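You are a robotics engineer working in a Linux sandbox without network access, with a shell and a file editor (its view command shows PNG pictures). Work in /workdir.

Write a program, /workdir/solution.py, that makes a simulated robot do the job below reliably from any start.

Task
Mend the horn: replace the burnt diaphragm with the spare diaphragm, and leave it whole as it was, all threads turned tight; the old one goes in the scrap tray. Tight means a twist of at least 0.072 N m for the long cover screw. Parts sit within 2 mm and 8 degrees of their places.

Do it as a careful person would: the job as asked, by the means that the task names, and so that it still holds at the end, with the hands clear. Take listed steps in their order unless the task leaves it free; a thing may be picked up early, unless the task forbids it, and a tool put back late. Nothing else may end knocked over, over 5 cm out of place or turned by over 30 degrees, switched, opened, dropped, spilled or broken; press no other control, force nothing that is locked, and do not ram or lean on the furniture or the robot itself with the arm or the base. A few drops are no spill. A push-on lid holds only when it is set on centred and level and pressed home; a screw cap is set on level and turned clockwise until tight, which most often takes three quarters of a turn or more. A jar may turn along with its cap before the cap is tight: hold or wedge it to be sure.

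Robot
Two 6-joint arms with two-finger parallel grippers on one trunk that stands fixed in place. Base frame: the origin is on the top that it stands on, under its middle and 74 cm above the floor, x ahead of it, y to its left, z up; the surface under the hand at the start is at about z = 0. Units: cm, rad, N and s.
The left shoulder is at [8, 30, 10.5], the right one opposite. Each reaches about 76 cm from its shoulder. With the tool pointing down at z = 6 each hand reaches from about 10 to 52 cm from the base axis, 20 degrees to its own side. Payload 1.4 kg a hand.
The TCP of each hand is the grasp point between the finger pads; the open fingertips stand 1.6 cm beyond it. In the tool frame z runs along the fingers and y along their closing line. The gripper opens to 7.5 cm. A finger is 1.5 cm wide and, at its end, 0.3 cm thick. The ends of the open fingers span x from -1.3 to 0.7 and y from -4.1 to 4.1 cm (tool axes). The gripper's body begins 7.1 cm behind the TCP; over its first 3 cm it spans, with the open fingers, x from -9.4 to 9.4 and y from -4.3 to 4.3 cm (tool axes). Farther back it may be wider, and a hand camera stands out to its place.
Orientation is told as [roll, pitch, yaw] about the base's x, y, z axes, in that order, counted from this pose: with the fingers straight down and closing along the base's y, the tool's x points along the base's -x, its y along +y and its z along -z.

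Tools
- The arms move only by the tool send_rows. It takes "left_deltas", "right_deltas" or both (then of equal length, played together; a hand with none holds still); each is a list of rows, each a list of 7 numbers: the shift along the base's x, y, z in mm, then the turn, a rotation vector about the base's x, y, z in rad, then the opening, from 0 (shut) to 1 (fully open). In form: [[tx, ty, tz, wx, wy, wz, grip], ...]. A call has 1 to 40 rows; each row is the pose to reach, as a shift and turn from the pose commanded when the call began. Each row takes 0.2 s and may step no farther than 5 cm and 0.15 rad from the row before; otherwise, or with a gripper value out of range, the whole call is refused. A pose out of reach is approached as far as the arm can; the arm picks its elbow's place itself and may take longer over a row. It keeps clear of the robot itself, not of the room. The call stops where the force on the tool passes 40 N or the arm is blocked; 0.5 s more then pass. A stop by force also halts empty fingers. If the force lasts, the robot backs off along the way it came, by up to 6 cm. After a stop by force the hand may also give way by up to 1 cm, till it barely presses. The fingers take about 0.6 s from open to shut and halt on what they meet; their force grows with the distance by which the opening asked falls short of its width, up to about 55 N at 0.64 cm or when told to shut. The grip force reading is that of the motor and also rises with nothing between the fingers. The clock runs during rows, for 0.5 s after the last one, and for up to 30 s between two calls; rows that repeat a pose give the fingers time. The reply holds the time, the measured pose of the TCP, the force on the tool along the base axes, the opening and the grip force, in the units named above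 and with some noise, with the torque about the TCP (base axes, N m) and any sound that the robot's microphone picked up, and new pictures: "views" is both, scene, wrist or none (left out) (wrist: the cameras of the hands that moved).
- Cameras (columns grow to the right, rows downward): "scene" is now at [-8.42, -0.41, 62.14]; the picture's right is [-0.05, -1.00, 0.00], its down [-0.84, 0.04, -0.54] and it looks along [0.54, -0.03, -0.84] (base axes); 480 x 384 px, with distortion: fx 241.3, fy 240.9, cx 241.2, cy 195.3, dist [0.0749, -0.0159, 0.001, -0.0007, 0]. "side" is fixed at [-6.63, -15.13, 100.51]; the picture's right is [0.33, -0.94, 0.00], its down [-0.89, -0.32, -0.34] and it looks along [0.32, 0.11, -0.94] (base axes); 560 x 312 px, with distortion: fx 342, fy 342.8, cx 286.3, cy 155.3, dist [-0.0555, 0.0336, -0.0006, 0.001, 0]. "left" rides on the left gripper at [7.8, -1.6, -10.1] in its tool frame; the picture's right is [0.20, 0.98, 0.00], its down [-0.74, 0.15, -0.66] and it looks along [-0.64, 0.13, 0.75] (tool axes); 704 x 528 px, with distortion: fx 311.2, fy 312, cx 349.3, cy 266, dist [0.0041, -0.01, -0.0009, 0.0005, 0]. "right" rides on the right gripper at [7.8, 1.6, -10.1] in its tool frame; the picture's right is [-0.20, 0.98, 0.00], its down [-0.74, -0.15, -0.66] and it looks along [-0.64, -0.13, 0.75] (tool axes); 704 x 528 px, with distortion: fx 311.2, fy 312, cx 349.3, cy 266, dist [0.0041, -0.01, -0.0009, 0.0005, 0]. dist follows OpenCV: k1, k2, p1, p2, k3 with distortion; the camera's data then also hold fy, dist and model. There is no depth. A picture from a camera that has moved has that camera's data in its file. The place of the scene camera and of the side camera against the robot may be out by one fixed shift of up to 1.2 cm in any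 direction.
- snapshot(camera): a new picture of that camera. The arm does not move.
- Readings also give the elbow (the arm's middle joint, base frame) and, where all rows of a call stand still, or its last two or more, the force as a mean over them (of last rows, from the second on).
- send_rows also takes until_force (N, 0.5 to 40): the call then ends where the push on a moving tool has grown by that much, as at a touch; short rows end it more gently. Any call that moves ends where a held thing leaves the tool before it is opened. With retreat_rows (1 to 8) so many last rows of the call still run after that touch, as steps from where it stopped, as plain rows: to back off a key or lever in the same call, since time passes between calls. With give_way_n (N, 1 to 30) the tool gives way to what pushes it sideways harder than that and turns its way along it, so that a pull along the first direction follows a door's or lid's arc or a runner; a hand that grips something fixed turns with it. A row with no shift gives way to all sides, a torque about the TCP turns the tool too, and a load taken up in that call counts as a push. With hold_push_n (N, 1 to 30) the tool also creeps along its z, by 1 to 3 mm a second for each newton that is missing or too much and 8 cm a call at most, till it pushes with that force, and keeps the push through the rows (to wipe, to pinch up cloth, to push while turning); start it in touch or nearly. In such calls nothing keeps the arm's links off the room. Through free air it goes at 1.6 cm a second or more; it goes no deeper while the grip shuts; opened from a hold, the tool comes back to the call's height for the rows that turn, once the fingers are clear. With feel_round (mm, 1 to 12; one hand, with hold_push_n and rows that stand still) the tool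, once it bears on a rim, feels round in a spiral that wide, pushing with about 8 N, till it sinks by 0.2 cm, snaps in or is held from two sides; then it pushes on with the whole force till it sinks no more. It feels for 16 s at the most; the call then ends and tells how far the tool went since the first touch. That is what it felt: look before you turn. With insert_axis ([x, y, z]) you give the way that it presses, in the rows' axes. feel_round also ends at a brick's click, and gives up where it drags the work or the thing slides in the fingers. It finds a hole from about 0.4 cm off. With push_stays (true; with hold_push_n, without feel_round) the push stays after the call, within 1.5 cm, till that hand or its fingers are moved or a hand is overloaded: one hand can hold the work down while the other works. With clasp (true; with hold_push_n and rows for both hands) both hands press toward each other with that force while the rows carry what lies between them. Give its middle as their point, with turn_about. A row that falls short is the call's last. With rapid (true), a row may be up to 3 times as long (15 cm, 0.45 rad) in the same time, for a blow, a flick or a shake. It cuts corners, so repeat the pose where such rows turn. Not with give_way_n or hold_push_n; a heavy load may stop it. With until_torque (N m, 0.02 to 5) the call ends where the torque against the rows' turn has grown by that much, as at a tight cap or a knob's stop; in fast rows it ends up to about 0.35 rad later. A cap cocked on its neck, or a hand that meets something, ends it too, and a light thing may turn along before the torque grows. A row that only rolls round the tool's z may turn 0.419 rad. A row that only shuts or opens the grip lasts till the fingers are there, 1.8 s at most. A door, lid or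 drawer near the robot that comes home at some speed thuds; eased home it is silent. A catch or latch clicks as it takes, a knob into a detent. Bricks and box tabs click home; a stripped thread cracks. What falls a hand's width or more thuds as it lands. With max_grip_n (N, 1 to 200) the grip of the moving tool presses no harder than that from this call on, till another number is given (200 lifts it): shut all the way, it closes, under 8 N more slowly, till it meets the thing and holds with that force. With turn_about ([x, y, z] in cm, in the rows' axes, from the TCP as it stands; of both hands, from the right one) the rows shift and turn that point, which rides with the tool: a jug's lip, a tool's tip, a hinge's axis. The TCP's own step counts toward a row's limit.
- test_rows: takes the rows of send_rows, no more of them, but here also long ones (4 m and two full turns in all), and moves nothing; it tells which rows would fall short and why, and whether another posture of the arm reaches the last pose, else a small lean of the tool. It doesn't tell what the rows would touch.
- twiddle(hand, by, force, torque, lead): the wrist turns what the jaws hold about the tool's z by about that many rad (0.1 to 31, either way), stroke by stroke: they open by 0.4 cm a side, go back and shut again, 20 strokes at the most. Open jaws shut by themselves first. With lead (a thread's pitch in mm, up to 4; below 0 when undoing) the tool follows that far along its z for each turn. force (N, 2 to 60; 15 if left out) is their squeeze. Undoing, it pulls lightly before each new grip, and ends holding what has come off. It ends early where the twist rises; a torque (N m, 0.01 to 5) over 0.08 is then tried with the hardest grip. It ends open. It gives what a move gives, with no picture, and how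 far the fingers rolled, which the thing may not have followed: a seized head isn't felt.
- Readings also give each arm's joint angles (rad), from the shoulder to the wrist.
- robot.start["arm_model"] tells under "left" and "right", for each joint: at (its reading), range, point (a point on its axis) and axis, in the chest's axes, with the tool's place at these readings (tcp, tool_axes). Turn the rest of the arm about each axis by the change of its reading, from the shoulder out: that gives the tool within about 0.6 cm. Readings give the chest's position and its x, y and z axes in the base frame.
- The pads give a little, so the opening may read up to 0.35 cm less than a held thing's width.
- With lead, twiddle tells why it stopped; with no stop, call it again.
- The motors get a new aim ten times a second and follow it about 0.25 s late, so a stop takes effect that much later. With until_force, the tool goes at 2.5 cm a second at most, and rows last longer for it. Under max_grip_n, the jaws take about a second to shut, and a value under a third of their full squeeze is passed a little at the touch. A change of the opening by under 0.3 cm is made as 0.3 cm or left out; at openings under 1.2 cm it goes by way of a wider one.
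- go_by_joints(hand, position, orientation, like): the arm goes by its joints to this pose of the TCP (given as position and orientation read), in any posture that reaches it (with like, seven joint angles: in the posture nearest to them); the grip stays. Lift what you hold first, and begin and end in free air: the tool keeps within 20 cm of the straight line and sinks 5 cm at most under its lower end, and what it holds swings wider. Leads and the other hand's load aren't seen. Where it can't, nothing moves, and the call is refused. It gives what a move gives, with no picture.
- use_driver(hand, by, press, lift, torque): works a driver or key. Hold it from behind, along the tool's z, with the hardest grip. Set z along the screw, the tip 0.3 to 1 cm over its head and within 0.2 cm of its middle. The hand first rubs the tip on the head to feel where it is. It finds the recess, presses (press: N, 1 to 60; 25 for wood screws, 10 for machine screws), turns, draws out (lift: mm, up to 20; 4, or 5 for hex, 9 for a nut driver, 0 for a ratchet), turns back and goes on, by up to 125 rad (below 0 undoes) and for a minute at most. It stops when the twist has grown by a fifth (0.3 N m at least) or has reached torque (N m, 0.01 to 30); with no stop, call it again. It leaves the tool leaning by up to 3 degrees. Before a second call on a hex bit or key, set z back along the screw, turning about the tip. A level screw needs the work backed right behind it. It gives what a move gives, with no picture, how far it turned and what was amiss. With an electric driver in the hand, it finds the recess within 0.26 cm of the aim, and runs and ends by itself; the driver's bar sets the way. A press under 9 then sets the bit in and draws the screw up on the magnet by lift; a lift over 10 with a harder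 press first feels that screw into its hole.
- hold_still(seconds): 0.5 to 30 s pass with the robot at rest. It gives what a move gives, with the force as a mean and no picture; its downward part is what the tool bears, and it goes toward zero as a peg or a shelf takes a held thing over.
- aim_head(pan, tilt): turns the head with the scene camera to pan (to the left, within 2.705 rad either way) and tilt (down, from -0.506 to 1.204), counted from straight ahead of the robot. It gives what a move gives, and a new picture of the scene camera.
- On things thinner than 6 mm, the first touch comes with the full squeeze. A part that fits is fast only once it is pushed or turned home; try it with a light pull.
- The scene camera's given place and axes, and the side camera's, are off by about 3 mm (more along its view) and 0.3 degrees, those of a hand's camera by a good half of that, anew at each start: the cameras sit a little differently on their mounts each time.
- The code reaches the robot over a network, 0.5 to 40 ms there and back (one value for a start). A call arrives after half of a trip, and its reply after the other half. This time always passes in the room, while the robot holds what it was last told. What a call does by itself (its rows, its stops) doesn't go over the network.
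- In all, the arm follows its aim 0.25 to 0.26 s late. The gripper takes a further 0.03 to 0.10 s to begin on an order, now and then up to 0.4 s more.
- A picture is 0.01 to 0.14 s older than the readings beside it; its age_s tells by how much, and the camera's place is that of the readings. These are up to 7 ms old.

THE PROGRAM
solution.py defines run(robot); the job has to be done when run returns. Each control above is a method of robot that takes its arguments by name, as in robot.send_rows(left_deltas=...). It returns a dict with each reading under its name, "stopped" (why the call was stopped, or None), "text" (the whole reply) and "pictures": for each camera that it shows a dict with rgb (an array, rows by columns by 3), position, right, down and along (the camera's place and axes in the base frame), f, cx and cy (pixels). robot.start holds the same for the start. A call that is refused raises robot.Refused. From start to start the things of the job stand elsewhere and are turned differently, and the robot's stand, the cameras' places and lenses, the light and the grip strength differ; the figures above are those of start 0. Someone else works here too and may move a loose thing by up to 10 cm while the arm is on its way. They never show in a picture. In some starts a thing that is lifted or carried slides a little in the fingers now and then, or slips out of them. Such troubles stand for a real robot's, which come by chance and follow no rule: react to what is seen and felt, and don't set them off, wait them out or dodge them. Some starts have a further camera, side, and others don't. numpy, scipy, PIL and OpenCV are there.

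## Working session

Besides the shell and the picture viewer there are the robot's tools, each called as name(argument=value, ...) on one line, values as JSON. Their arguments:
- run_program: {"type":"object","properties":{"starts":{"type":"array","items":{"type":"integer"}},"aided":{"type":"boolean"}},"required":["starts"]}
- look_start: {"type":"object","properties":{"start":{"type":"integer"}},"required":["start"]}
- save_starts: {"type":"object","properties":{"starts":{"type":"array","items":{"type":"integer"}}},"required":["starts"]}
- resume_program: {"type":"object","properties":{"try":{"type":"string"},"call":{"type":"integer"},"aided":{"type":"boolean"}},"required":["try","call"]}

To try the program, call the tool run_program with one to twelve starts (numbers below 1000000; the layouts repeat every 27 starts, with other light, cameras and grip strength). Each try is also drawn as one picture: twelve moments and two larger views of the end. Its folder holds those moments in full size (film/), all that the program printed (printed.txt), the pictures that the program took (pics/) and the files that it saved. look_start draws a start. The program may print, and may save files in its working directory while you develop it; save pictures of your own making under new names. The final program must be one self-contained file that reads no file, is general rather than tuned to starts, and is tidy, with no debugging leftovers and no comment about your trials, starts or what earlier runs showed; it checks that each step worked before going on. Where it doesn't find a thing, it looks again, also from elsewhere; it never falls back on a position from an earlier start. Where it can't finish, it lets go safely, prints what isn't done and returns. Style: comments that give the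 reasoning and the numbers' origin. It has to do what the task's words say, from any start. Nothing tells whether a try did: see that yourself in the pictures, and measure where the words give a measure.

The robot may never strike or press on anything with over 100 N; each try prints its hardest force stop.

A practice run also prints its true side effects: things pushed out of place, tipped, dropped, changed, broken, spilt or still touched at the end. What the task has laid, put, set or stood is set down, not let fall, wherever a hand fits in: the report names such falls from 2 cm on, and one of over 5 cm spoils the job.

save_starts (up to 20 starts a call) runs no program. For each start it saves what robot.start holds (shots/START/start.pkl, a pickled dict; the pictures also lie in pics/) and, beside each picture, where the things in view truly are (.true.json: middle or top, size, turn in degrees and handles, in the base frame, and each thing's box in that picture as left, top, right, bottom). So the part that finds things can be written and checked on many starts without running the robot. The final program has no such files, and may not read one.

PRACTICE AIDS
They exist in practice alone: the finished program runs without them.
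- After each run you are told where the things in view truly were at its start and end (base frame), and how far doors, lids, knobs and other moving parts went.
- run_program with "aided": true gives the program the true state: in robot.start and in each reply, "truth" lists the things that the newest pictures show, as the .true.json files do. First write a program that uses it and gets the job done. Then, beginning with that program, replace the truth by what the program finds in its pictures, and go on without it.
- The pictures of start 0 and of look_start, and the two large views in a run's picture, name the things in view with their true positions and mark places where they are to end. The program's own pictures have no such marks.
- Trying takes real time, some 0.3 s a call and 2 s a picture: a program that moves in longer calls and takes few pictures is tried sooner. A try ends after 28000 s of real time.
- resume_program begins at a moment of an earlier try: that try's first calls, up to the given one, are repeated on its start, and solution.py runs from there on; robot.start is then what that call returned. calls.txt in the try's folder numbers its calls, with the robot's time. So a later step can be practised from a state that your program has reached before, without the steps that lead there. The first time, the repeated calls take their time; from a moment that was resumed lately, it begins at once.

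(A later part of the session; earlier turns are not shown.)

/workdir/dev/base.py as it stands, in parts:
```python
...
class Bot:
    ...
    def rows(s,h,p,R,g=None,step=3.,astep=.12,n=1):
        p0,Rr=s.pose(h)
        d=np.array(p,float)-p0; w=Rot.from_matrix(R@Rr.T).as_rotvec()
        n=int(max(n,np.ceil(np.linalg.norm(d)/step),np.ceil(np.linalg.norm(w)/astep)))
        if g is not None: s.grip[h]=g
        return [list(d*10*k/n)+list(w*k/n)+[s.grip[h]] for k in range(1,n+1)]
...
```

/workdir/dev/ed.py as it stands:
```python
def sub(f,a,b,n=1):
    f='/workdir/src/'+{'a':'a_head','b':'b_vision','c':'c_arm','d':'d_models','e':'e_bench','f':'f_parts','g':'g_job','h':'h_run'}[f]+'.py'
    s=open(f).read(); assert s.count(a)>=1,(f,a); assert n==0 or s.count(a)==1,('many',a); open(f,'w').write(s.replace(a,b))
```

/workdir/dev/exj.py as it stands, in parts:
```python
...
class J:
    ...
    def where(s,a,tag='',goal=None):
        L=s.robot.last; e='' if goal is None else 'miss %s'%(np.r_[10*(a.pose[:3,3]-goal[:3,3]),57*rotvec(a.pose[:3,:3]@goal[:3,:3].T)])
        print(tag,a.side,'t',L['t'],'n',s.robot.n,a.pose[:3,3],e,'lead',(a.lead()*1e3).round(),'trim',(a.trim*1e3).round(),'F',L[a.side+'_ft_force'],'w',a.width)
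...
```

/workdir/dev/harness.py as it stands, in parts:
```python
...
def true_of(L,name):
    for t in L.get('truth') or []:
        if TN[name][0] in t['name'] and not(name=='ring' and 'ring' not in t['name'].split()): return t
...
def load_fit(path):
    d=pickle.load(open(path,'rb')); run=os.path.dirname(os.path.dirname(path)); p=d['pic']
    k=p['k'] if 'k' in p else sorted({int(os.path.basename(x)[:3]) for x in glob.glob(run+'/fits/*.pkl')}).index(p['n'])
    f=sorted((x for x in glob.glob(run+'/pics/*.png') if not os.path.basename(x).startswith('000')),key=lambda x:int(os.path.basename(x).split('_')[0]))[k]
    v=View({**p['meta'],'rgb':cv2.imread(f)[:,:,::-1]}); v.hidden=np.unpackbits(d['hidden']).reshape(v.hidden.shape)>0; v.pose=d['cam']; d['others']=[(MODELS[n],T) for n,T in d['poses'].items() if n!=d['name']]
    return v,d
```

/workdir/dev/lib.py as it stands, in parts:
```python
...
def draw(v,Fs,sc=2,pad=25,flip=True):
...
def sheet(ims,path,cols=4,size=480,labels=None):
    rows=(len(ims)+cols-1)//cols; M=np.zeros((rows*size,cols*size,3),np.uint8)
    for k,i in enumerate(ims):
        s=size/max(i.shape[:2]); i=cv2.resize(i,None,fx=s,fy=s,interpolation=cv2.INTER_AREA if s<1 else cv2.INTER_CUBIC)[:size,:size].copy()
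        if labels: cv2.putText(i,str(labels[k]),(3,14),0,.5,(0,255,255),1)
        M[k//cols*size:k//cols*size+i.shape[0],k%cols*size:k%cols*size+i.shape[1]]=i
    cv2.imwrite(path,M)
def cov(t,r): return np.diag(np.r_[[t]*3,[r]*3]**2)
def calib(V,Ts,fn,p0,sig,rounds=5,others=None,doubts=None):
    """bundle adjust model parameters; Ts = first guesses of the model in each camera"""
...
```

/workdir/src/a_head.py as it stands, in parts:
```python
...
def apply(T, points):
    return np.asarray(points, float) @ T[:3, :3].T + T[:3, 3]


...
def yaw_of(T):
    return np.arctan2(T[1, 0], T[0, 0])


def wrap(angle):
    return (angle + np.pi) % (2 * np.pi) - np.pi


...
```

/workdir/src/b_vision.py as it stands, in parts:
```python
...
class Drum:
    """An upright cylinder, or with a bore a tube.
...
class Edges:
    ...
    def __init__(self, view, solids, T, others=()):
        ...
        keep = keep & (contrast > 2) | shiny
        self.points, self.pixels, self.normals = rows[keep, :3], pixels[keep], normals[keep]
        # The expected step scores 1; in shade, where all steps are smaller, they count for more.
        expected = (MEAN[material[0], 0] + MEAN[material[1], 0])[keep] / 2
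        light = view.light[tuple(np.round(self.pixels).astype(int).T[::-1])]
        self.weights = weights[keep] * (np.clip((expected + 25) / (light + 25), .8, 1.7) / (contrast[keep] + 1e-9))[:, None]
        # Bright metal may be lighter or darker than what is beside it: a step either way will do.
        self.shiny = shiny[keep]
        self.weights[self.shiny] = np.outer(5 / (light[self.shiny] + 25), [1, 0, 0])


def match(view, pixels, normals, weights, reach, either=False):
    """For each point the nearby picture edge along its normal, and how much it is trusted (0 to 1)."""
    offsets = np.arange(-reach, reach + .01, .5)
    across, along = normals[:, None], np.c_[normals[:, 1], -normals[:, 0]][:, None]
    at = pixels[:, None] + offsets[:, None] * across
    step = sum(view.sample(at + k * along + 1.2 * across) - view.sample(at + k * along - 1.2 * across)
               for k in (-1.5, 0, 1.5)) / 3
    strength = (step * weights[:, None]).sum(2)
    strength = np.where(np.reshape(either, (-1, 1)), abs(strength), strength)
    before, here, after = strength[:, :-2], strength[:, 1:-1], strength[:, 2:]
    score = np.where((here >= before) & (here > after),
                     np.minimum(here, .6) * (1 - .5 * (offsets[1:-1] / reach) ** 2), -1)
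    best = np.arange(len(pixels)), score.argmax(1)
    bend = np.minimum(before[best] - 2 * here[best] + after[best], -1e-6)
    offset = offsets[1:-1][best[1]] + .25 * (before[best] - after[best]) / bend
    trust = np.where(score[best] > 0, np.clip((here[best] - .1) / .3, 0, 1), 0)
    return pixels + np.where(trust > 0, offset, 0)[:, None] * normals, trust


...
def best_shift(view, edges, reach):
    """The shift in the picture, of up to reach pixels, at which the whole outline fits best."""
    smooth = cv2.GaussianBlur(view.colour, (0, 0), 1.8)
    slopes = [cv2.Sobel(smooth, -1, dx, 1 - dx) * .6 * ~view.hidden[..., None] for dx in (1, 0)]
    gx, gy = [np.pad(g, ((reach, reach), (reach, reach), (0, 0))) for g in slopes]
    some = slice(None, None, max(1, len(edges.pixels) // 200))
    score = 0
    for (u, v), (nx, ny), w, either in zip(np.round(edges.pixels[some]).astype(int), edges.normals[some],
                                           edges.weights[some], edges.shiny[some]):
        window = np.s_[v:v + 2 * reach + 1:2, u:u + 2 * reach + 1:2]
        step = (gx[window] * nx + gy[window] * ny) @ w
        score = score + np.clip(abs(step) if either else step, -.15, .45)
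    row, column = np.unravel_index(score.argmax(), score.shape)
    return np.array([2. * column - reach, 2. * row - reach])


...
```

View /workdir/v/a.png

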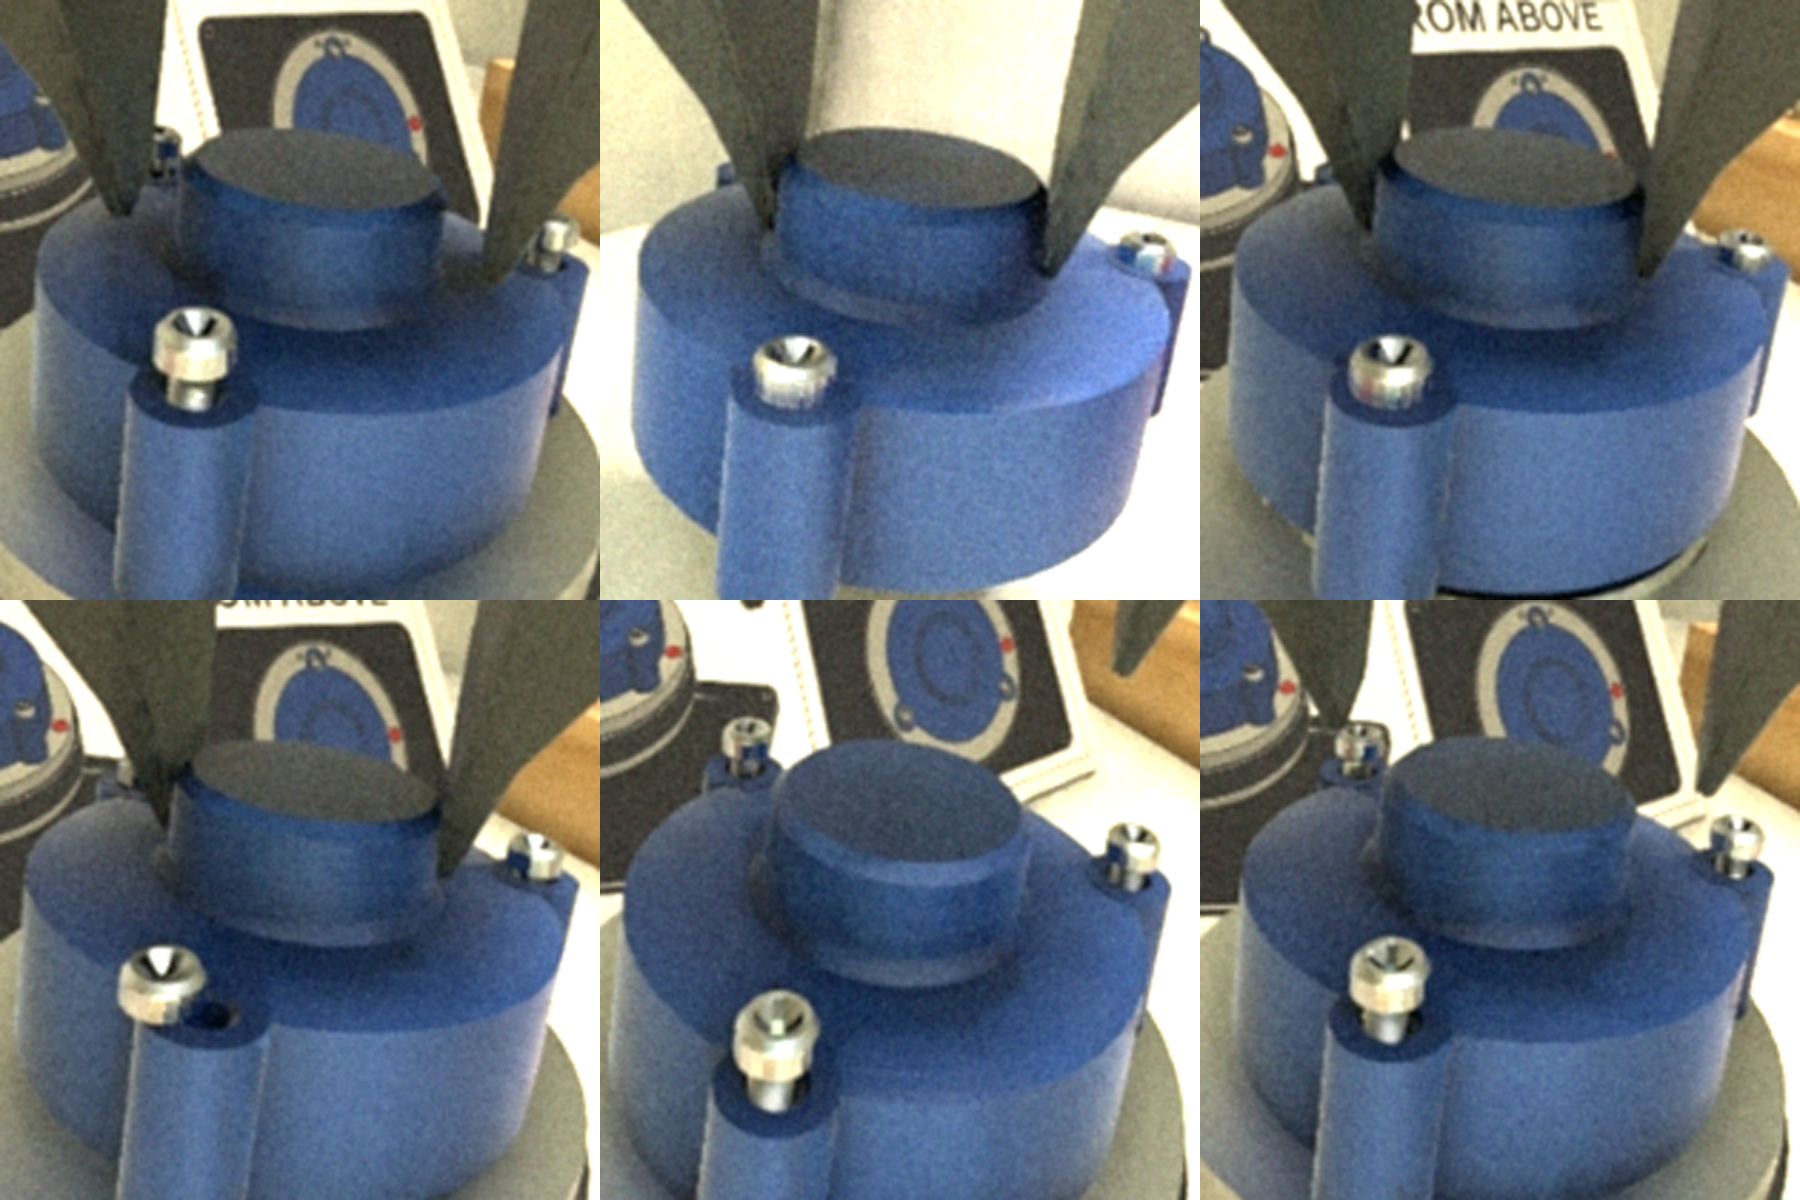

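```bash
cd /workdir/dev; cat ed.py; cat > t32.py <<'E'
from harness import *
import lib
fs=sorted(glob.glob('/workdir/runs/027_start0/fits/*_cover.pkl'))
ims=[];lab=[]
for f in fs:
    v,d=load_fit(f)
    doubt=d['doubt']+np.diag(np.repeat([.1,.02],3)**2)
    F=Fit(v,MODELS['cover'],d['guess'],doubt,d['others'])
    x=true_of(d,'cover'); h=true_of(d,'horn'); P=d['cam']@F.pose
    H=d['cam']@d['poses']['horn']
    e=(apply(P,(.44,0,2))-x['centre'])-((apply(H,(0,0,4.15))-h['centre']) if h else 0)
    print(os.path.basename(f),'%.2f/%d'%(F.share,F.count),(gap(d['guess'],F.pose)*[10,10,10,57,57,57]).round(1),'sd',(np.sqrt(np.diag(F.doubt))*[10,10,10,57,57,57]).round(1),'err',(e*10).round(1),'yaw %.1f'%np.degrees(wrap(yaw_of(P)-np.radians(x['yaw']+90))),'tilt %.1f'%np.degrees(np.arccos(P[2,2])),x['tilt'])
    if os.path.basename(f)[:3] in sys.argv[1:]: ims.append(draw(v,F,3,15)); lab.append(os.path.basename(f))
if ims: sheet(ims,'/workdir/v/a.png',3,600,lab)
E
python t32.py
python - <<'E'
import ed
ed.sub('b',"""        # The steel plate mirrors the blue cover, so no edge shows between the two.
        keep &= ~((material[:2] == STEEL).any(0) & (material[:2] == BLUE).any(0))
        shiny = keep & (material[:2] == SHINY).any(0)
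""","""        # The steel plate mirrors what stands on it, so no edge shows at the foot of that.
        keep &= ~((material[:2] == STEEL).any(0) & (rows[:, 2] < .3))
        shiny = keep & ((material[:2] == SHINY).any(0) | (material[:2] == BLUE).all(0))
""")
E
python t32.py 161 354 360 369 373 381
```

```text
def sub(f,a,b,n=1):
    f='/workdir/src/'+{'a':'a_head','b':'b_vision','c':'c_arm','d':'d_models','e':'e_bench','f':'f_parts','g':'g_job','h':'h_run'}[f]+'.py'
    s=open(f).read(); assert s.count(a)>=1,(f,a); assert n==0 or s.count(a)==1,('many',a); open(f,'w').write(s.replace(a,b))
157_cover.pkl 0.87/47 [ 0.   0.2  0.5 -0.3 -0.1  0.1] sd [0.3 0.3 0.3 0.5 0.6 0.5] err [0.7 0.1 1. ] yaw -0.5 tilt 0.2 0
159_cover.pkl 0.46/26 [-0.4 -0.4 -0.3 -0.2 -0.2 -0.3] sd [0.4 0.4 0.3 0.6 0.6 0.7] err [ 0.5 -0.3  0.3] yaw -0.9 tilt 0.2 0
161_cover.pkl 0.32/16 [-0.3 -0.4 -0.2  0.1 -0.   0.2] sd [0.6 0.6 0.4 0.8 0.8 0.9] err [ 0.5 -0.3  0.3] yaw -0.5 tilt 0.3 0
166_cover.pkl 0.71/62 [-0.1 -0.2  0.2  0.1  0.   0.2] sd [0.3 0.4 0.2 0.4 0.4 0.2] err [0.9 0.4 1.4] yaw -0.4 tilt 4.1 4
168_cover.pkl 1.00/93 [0.  0.1 0.  0.2 0.1 0.1] sd [0.2 0.2 0.1 0.3 0.3 0.2] err [ 2.1  7.2 -2.6] yaw 1.0 tilt 9.0 10
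177_cover.pkl 0.78/64 [ 0.5 -0.8 -3.3  0.7 -0.1 -0.4] sd [0.2 0.2 0.2 0.4 0.5 0.4] err [ 0.9  6.8 -2.7] yaw 0.1 tilt 0.8 0
342_cover.pkl 0.82/88 [-1.8  2.2 -1.9  0.8  0.3  0.3] sd [0.2 0.3 0.4 0.6 0.5 0.3] err [-8.   6.3 -2. ] yaw 0.4 tilt 0.9 0
345_cover.pkl 0.79/58 [ 0.5 -1.1  1.1 -0.1 -0.3  0.2] sd [0.2 0.2 0.2 0.4 0.5 0.4] err [-4.4  6.6  1. ] yaw 0.3 tilt 0.3 0
347_cover.pkl 0.84/93 [-0.4  0.4 -0.2  0.6  0.1  0.3] sd [0.2 0.2 0.1 0.3 0.3 0.2] err [-5.8  6.4 -0.3] yaw 0.5 tilt 0.7 0
349_cover.pkl 0.82/84 [-0.1  0.5 -0.1  0.5 -0.1  0.4] sd [0.2 0.2 0.1 0.3 0.3 0.2] err [-6.   6.7 -0.1] yaw 0.6 tilt 0.6 0
354_cover.pkl 1.00/95 [-0.6  0.2  0.1  0.5  0.2  0.3] sd [0.2 0.2 0.1 0.3 0.3 0.2] err [4.3 7.6 1.4] yaw 1.0 tilt 8.6 9
356_cover.pkl 0.72/64 [-0.1 -0.1 -0.   0.1 -0.   0.1] sd [0.2 0.3 0.2 0.3 0.4 0.2] err [1.4 0.  2.7] yaw 0.3 tilt 4.5 4
358_cover.pkl 0.61/51 [ 0.1 -0.  -0.  -0.1 -0.1 -0.2] sd [0.3 0.3 0.2 0.4 0.4 0.2] err [ 0.8 -0.2  0.1] yaw -0.7 tilt 3.3 4
360_cover.pkl 0.50/27 [-0.  -0.2 -0.1 -0.1  0.   0.4] sd [0.4 0.5 0.4 0.5 0.6 0.4] err [ 0.2 -0.5  0.9] yaw 0.0 tilt 1.1 1
365_cover.pkl 0.42/22 [ 0.  -0.1 -0.2 -0.1  0.1  0.1] sd [0.4 0.5 0.4 0.5 0.6 0.6] err [0.1 0.2 0.5] yaw -0.8 tilt 1.2 1
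369_cover.pkl 0.29/14 [ 0.9  0.3 -0.   0.1 -0.2  0.6] sd [0.6 0.7 0.7 1.1 0.9 0.9] err [ 2.9 -0.7  2. ] yaw -2.8 tilt 0.9 1
373_cover.pkl 0.83/44 [ 0.4  1.8 -4.  -0.2 -0.5  0.7] sd [0.3 0.3 0.2 0.5 0.6 0.6] err [0.3 0.7 1.1] yaw -0.7 tilt 0.8 0
379_cover.pkl 0.96/47 [-0.   1.2 -4.7 -0.1 -0.5  0.7] sd [0.3 0.3 0.3 0.5 0.6 0.6] err [-0.2  0.1  0.4] yaw -0.7 tilt 0.8 0
381_cover.pkl 0.61/34 [ 0.3  0.3 -1.5 -0.1 -0.3  0.4] sd [0.4 0.4 0.3 0.5 0.7 0.7] err [0.1 0.  0.3] yaw -0.2 tilt 0.5 0
383_cover.pkl 0.34/17 [ 0.2  0.4 -1.5  0.3 -0.   0.3] sd [0.6 0.6 0.4 0.8 0.8 1. ] err [ 0.2 -0.1  0.3] yaw -0.3 tilt 0.6 0
390_cover.pkl 0.69/62 [ 0.1 -0.2 -2.1 -1.1 -0.7  1.5] sd [0.2 0.3 0.2 0.4 0.4 0.2] err [-12.5  16.6   1.4] yaw 0.2 tilt 6.0 6
392_cover.pkl 0.70/59 [ 0.1 -0.2 -0.1 -0.1 -0.2  0.1] sd [0.2 0.3 0.2 0.4 0.4 0.2] err [-11.6  16.7   0.7] yaw 0.0 tilt 4.6 5
157_cover.pkl 0.60/110 [-0.1  0.2  0.6 -0.2  0.   0.3] sd [0.2 0.2 0.2 0.2 0.2 0.1] err [0.6 0.1 1.1] yaw -0.3 tilt 0.3 0
159_cover.pkl 0.52/92 [-0.5 -0.2 -0.1  0.2 -0.1 -0.4] sd [0.2 0.3 0.2 0.2 0.2 0.2] err [ 0.4 -0.2  0.5] yaw -0.9 tilt 0.3 0
161_cover.pkl 0.52/81 [-0.8  0.1 -0.1  0.4  0.5  0.5] sd [0.2 0.3 0.2 0.2 0.2 0.2] err [0.2 0.1 0.4] yaw -0.1 tilt 0.9 0
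166_cover.pkl 0.69/122 [-0.2 -0.1  0.3  0.   0.1  0.5] sd [0.1 0.2 0.1 0.2 0.2 0.1] err [0.7 0.5 1.4] yaw -0.2 tilt 4.0 4
168_cover.pkl 0.79/143 [ 0.1  0.  -0.  -0.1  0.  -0.3] sd [0.1 0.1 0.1 0.2 0.2 0.1] err [ 2.2  7.2 -2.6] yaw 0.6 tilt 9.3 10
177_cover.pkl 0.65/120 [-0.2 -0.4 -2.9  1.4  0.3  0.4] sd [0.1 0.2 0.1 0.2 0.1 0.1] err [ 0.5  6.4 -2.4] yaw 1.0 tilt 1.5 0
342_cover.pkl 0.67/156 [-2.1  2.3 -1.7  0.6  0.9  0.8] sd [0.2 0.2 0.3 0.3 0.3 0.2] err [-8.1  6.3 -1.8] yaw 0.9 tilt 1.0 0
345_cover.pkl 0.56/87 [ 0.2 -0.9  1.  -1.  -1.4  0.8] sd [0.2 0.2 0.1 0.2 0.2 0.3] err [-5.3  6.3  1.1] yaw 1.0 tilt 1.8 0
347_cover.pkl 0.70/154 [-0.5  0.3 -0.2  0.7 -0.1  0.9] sd [0.1 0.1 0.1 0.2 0.1 0.1] err [-5.9  6.3 -0.3] yaw 1.0 tilt 0.8 0
349_cover.pkl 0.70/140 [-0.4  0.6  0.1  0.5 -0.   1. ] sd [0.1 0.2 0.1 0.2 0.2 0.1] err [-6.2  6.5  0. ] yaw 1.2 tilt 0.7 0
354_cover.pkl 0.80/145 [-0.7  0.2  0.2  0.6 -0.   0.3] sd [0.1 0.1 0.1 0.2 0.2 0.1] err [4.2 7.5 1.5] yaw 1.0 tilt 8.6 9
356_cover.pkl 0.71/125 [-0.1 -0.2 -0.  -0.  -0.1  0.4] sd [0.1 0.2 0.1 0.2 0.2 0.1] err [1.3 0.1 2.7] yaw 0.5 tilt 4.7 4
358_cover.pkl 0.61/104 [-0.   0.2  0.1  0.  -0.2 -0.1] sd [0.2 0.2 0.2 0.2 0.2 0.2] err [ 0.6 -0.   0.2] yaw -0.7 tilt 3.3 4
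360_cover.pkl 0.55/79 [-0.   0.4  0.3 -0.  -0.2 -0.1] sd [0.2 0.3 0.2 0.2 0.2 0.2] err [ 0.1 -0.   1.2] yaw -0.5 tilt 1.1 1
365_cover.pkl 0.50/72 [-0.1  0.4  0.2  0.1 -0.2 -0.1] sd [0.2 0.3 0.2 0.2 0.2 0.2] err [-0.1  0.7  0.9] yaw -1.0 tilt 0.9 1
369_cover.pkl 0.43/62 [-0.1  1.5 -2.1  1.  -0.6  2.2] sd [0.3 0.4 0.2 0.2 0.2 0.2] err [1.7 0.3 0.1] yaw -1.2 tilt 0.7 1
373_cover.pkl 0.59/106 [-0.   2.1 -3.6  0.4 -0.3  1.1] sd [0.2 0.3 0.2 0.2 0.2 0.1] err [-0.1  0.9  1.4] yaw -0.3 tilt 0.7 0
379_cover.pkl 0.60/101 [-0.3  1.5 -4.5  0.3 -0.5  1. ] sd [0.2 0.2 0.2 0.2 0.2 0.2] err [-0.4  0.2  0.6] yaw -0.5 tilt 0.6 0
381_cover.pkl 0.55/97 [-0.1  0.6 -1.3  0.2 -0.1  0.6] sd [0.2 0.3 0.2 0.2 0.2 0.2] err [-0.1  0.3  0.6] yaw -0.0 tilt 0.6 0
383_cover.pkl 0.48/77 [-0.3  1.2 -1.4  0.7  0.1  0.2] sd [0.3 0.3 0.2 0.2 0.3 0.2] err [-0.2  0.6  0.3] yaw -0.4 tilt 0.9 0
390_cover.pkl 0.68/120 [ 0.   0.1 -2.  -1.  -0.7  1.3] sd [0.1 0.2 0.2 0.2 0.2 0.1] err [-12.7  16.9   1.5] yaw -0.1 tilt 5.9 6
392_cover.pkl 0.65/113 [-0.1 -0.  -0.   0.  -0.1  0.3] sd [0.1 0.2 0.1 0.2 0.2 0.1] err [-11.7  16.8   0.8] yaw 0.2 tilt 4.4 5
```

View /workdir/v/a.png

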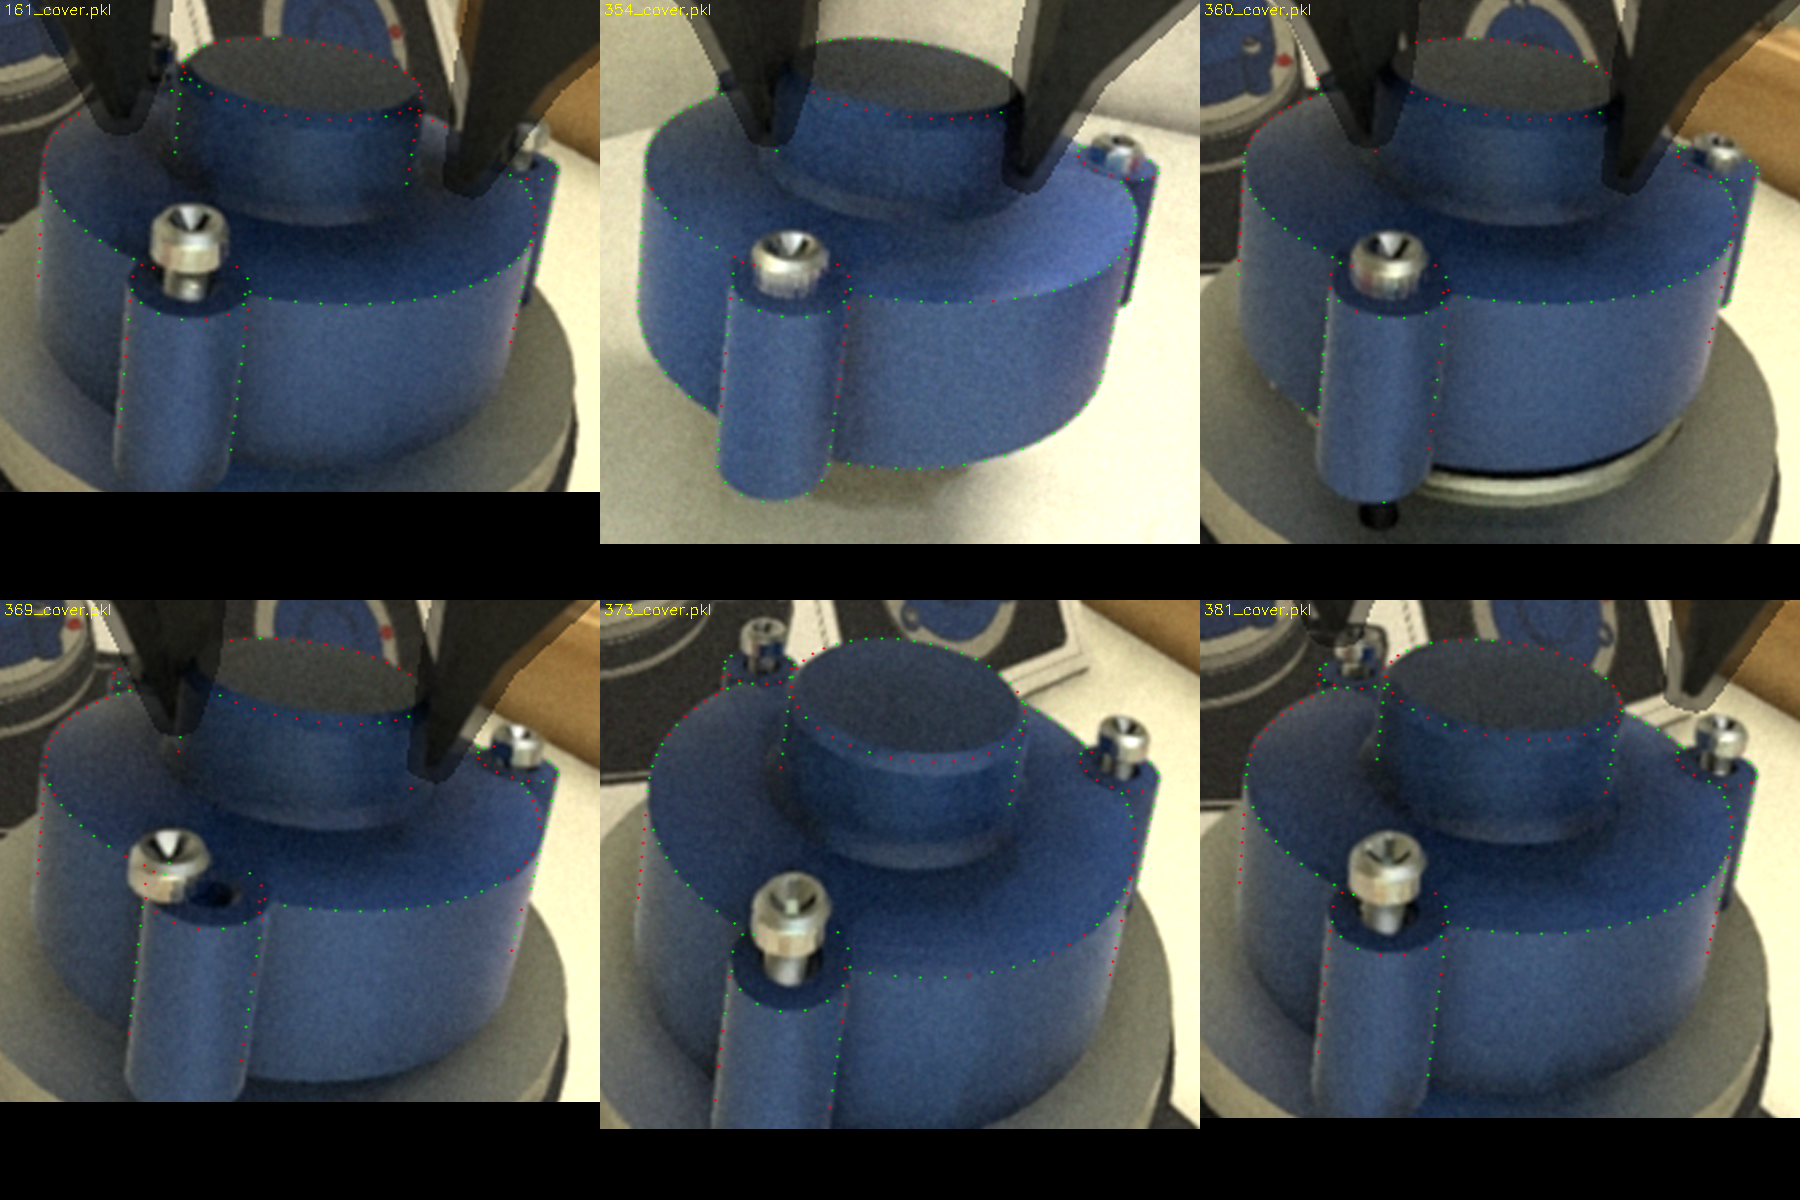

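```bash
cd /workdir/dev; python - <<'E'
import ed
ed.sub('b',"""        shiny = keep & ((material[:2] == SHINY).any(0) | (material[:2] == BLUE).all(0))
""","""        shiny = keep & np.isin(material[:2], (SHINY, BLUE)).any(0)
""")
ed.sub('b',"np.outer(5 / (light[self.shiny] + 25), [1, 0, 0])","np.outer(5 / (light[self.shiny] + 25), [1, .5, 0])")
ed.sub('b',"""    strength = (step * weights[:, None]).sum(2)
    strength = np.where(np.reshape(either, (-1, 1)), abs(strength), strength)
""","""    step *= weights[:, None]
    strength = np.where(np.reshape(either, (-1, 1)), np.linalg.norm(step, axis=2), step.sum(2))
""")
ed.sub('b',"""        step = (gx[window] * nx + gy[window] * ny) @ w
        score = score + np.clip(abs(step) if either else step, -.15, .45)
""","""        step = (gx[window] * nx + gy[window] * ny) * w
        score = score + np.clip(np.linalg.norm(step, axis=2) if either else step.sum(2), -.15, .45)
""")
E
python t32.py 161 354 360 369 373 381
```

```text
157_cover.pkl 0.65/118 [-0.3  0.7  1.   0.1 -0.1 -0.1] sd [0.2 0.2 0.2 0.2 0.2 0.1] err [0.4 0.5 1.5] yaw -0.8 tilt 0.3 0
159_cover.pkl 0.71/126 [-1.1  0.6  0.3  0.6  0.1  0. ] sd [0.2 0.2 0.1 0.2 0.2 0.1] err [-0.2  0.5  0.9] yaw -0.5 tilt 0.7 0
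161_cover.pkl 0.68/106 [-1.1  0.7  0.5  0.4  0.2  0.6] sd [0.2 0.2 0.1 0.2 0.2 0.2] err [-0.2  0.7  1. ] yaw -0.1 tilt 0.7 0
166_cover.pkl 0.74/130 [-0.4  0.4  0.4  0.4  0.2  0.7] sd [0.1 0.1 0.1 0.1 0.1 0.1] err [0.6 1.  1.6] yaw 0.1 tilt 3.7 4
168_cover.pkl 0.80/145 [-0.1  0.2  0.1 -0.   0.1 -0.3] sd [0.1 0.1 0.1 0.2 0.1 0.1] err [ 2.   7.1 -2.5] yaw 0.6 tilt 9.2 10
177_cover.pkl 0.70/129 [-0.3 -0.2 -2.7  1.6  0.3  0.4] sd [0.1 0.1 0.1 0.1 0.1 0.1] err [ 0.2  6.4 -2.2] yaw 1.0 tilt 1.6 0
342_cover.pkl 0.75/174 [-2.1  2.4 -1.5  0.8  0.6  0.4] sd [0.1 0.2 0.2 0.2 0.2 0.2] err [-8.2  6.2 -1.6] yaw 0.5 tilt 1.0 0
345_cover.pkl 0.58/90 [ 0.1 -0.7  1.2 -0.6 -0.8  0.5] sd [0.2 0.2 0.1 0.2 0.2 0.2] err [-5.3  6.4  1.3] yaw 0.6 tilt 1.0 0
347_cover.pkl 0.73/161 [-0.5  0.3 -0.2  0.7 -0.1  0.8] sd [0.1 0.1 0.1 0.1 0.1 0.1] err [-5.8  6.2 -0.2] yaw 0.9 tilt 0.8 0
349_cover.pkl 0.73/146 [-0.4  0.5  0.1  0.5 -0.1  0.9] sd [0.1 0.1 0.1 0.2 0.1 0.1] err [-6.1  6.4  0. ] yaw 1.2 tilt 0.7 0
354_cover.pkl 0.81/147 [-0.8  0.3  0.3  0.7 -0.   0.4] sd [0.1 0.1 0.1 0.1 0.1 0.1] err [4.  7.5 1.5] yaw 1.1 tilt 8.6 9
356_cover.pkl 0.74/130 [-0.3  0.3  0.1  0.2 -0.   0.6] sd [0.1 0.2 0.1 0.1 0.1 0.1] err [1.2 0.5 2.8] yaw 0.7 tilt 4.4 4
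358_cover.pkl 0.76/130 [-0.3  0.7  0.5  0.1 -0.3 -0.1] sd [0.1 0.1 0.1 0.1 0.2 0.1] err [0.3 0.5 0.6] yaw -0.6 tilt 3.2 4
360_cover.pkl 0.74/106 [-0.2  0.6  0.3  0.1 -0.1 -0.1] sd [0.2 0.2 0.1 0.2 0.2 0.1] err [-0.1  0.2  1.3] yaw -0.4 tilt 1.0 1
365_cover.pkl 0.72/104 [-0.3  0.7  0.4  0.1 -0.2 -0. ] sd [0.2 0.2 0.1 0.2 0.2 0.1] err [-0.3  0.9  1. ] yaw -0.9 tilt 0.9 1
369_cover.pkl 0.56/80 [-0.5  1.5 -1.7  1.2 -0.7  1.9] sd [0.3 0.3 0.1 0.2 0.2 0.2] err [1.3 0.2 0.4] yaw -1.5 tilt 0.8 1
373_cover.pkl 0.72/129 [-0.5  2.8 -3.2  0.8 -0.2  1.2] sd [0.2 0.2 0.1 0.2 0.2 0.1] err [-0.5  1.4  1.9] yaw -0.2 tilt 0.9 0
379_cover.pkl 0.68/113 [-0.7  2.  -3.9  0.5 -0.5  0.9] sd [0.2 0.2 0.2 0.2 0.2 0.2] err [-0.8  0.7  1.2] yaw -0.5 tilt 0.5 0
381_cover.pkl 0.75/133 [-0.6  1.6 -0.6  0.7 -0.1  0.6] sd [0.2 0.2 0.1 0.2 0.2 0.1] err [-0.6  1.1  1.2] yaw -0.1 tilt 0.8 0
383_cover.pkl 0.64/102 [-0.7  1.6 -0.7  0.5  0.   0.9] sd [0.2 0.2 0.1 0.2 0.2 0.1] err [-0.7  1.2  1.1] yaw 0.3 tilt 0.7 0
390_cover.pkl 0.75/133 [-0.2  0.4 -1.8 -0.8 -0.7  1.5] sd [0.1 0.1 0.1 0.2 0.2 0.1] err [-12.8  17.1   1.7] yaw 0.1 tilt 5.7 6
392_cover.pkl 0.74/130 [-0.3  0.5  0.2  0.3 -0.   0.4] sd [0.1 0.2 0.1 0.1 0.2 0.1] err [-11.9  17.3   1. ] yaw 0.4 tilt 4.1 5
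```

View /workdir/v/a.png

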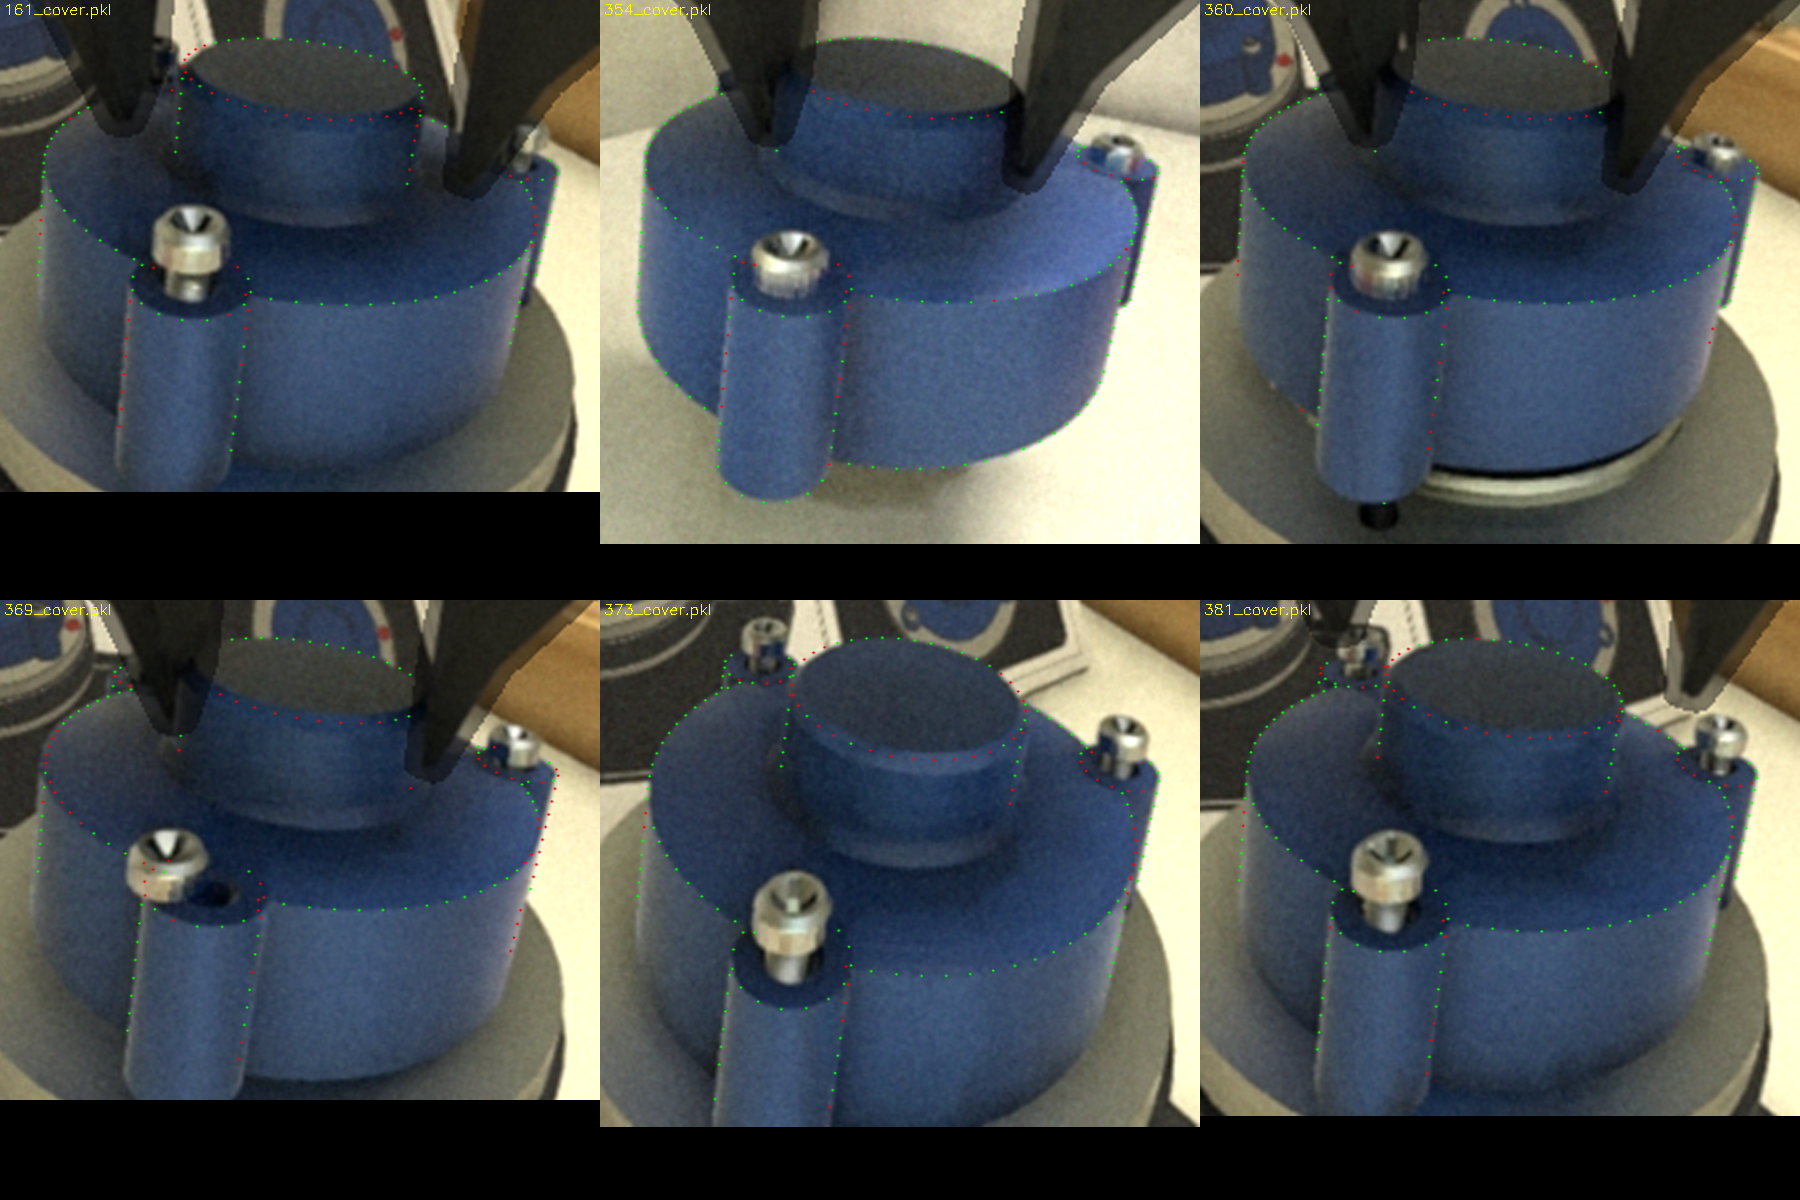

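```bash
cd /workdir/dev; cat > t33.py <<'E'
from harness import *
fs=sorted(glob.glob('/workdir/runs/027_start0/fits/*_cover.pkl'))
V=[];T=[];O=[];Dd=[]
for f in fs:
    if os.path.basename(f)[:3] in ('369',): continue
    v,d=load_fit(f); doubt=d['doubt']+np.diag(np.repeat([.1,.02],3)**2)
    F=Fit(v,MODELS['cover'],d['guess'],doubt,d['others']); V.append(v);T.append(F.pose);O.append(d['others']);Dd.append(cov(.15,.02))
def fn(p):
    B=[p['B']*np.array([np.cos(a),np.sin(a)]) for a in np.radians([0,120,-120])]
    return [Drum('blue',p['R'],(0,p['H'])),Drum('blue',p['r'],(2.2,3.75),edges='s'),Drum('blue',p['r2'],(3,p['h']),edges='t'),
      *[Drum('blue',p['l'],(0,p['lh']),at) for at in B],*[Drum('chrome',.45,(2.5,3.3),at,edges='') for at in B]]
p,F=calib(V,T,fn,dict(R=3.93,H=2.41,r=1.95,r2=1.8,h=4.,l=.7,lh=2.5,B=4.1),{'*':.1,'B':.003},6,O,Dd)
sheet([draw(V[k],F[k],3,15) for k in (2,10,13,15,17,7)],'/workdir/v/a.png',3,600)
E
python t33.py
```

```text
0 {'R': 3.95, 'H': 2.41, 'r': 1.95, 'r2': 1.8, 'h': 4.01, 'l': 0.71, 'lh': 2.5, 'B': 4.1} [0.81, 0.79, 0.79, 0.81, 0.87, 0.78, 0.84, 0.78, 0.79, 0.81, 0.85, 0.84, 0.84, 0.83, 0.81, 0.78, 0.75, 0.79, 0.77, 0.82, 0.8]
1 {'R': 3.95, 'H': 2.42, 'r': 1.96, 'r2': 1.81, 'h': 4.02, 'l': 0.72, 'lh': 2.5, 'B': 4.1} [0.82, 0.8, 0.82, 0.83, 0.87, 0.81, 0.85, 0.8, 0.79, 0.8, 0.87, 0.85, 0.82, 0.83, 0.81, 0.82, 0.79, 0.82, 0.79, 0.83, 0.86]
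2 {'R': 3.96, 'H': 2.42, 'r': 1.96, 'r2': 1.81, 'h': 4.02, 'l': 0.73, 'lh': 2.5, 'B': 4.1} [0.84, 0.81, 0.86, 0.82, 0.87, 0.81, 0.84, 0.81, 0.78, 0.82, 0.9, 0.88, 0.84, 0.84, 0.81, 0.82, 0.79, 0.86, 0.81, 0.88, 0.87]
3 {'R': 3.96, 'H': 2.42, 'r': 1.96, 'r2': 1.81, 'h': 4.02, 'l': 0.73, 'lh': 2.5, 'B': 4.1} [0.85, 0.83, 0.84, 0.85, 0.88, 0.83, 0.84, 0.82, 0.83, 0.83, 0.91, 0.89, 0.88, 0.85, 0.82, 0.81, 0.8, 0.86, 0.81, 0.88, 0.87]
4 {'R': 3.96, 'H': 2.42, 'r': 1.95, 'r2': 1.81, 'h': 4.02, 'l': 0.73, 'lh': 2.5, 'B': 4.09} [0.85, 0.83, 0.84, 0.86, 0.89, 0.84, 0.83, 0.82, 0.83, 0.85, 0.92, 0.89, 0.87, 0.85, 0.82, 0.83, 0.81, 0.86, 0.81, 0.88, 0.87]
5 {'R': 3.97, 'H': 2.42, 'r': 1.95, 'r2': 1.81, 'h': 4.02, 'l': 0.74, 'lh': 2.5, 'B': 4.09} [0.86, 0.84, 0.84, 0.87, 0.9, 0.85, 0.83, 0.82, 0.83, 0.84, 0.92, 0.9, 0.86, 0.86, 0.83, 0.83, 0.84, 0.86, 0.82, 0.89, 0.89]
sd {'R': 0.003, 'H': 0.004, 'r': 0.004, 'r2': 0.002, 'h': 0.004, 'l': 0.001, 'lh': 0.004, 'B': 0.003}
```

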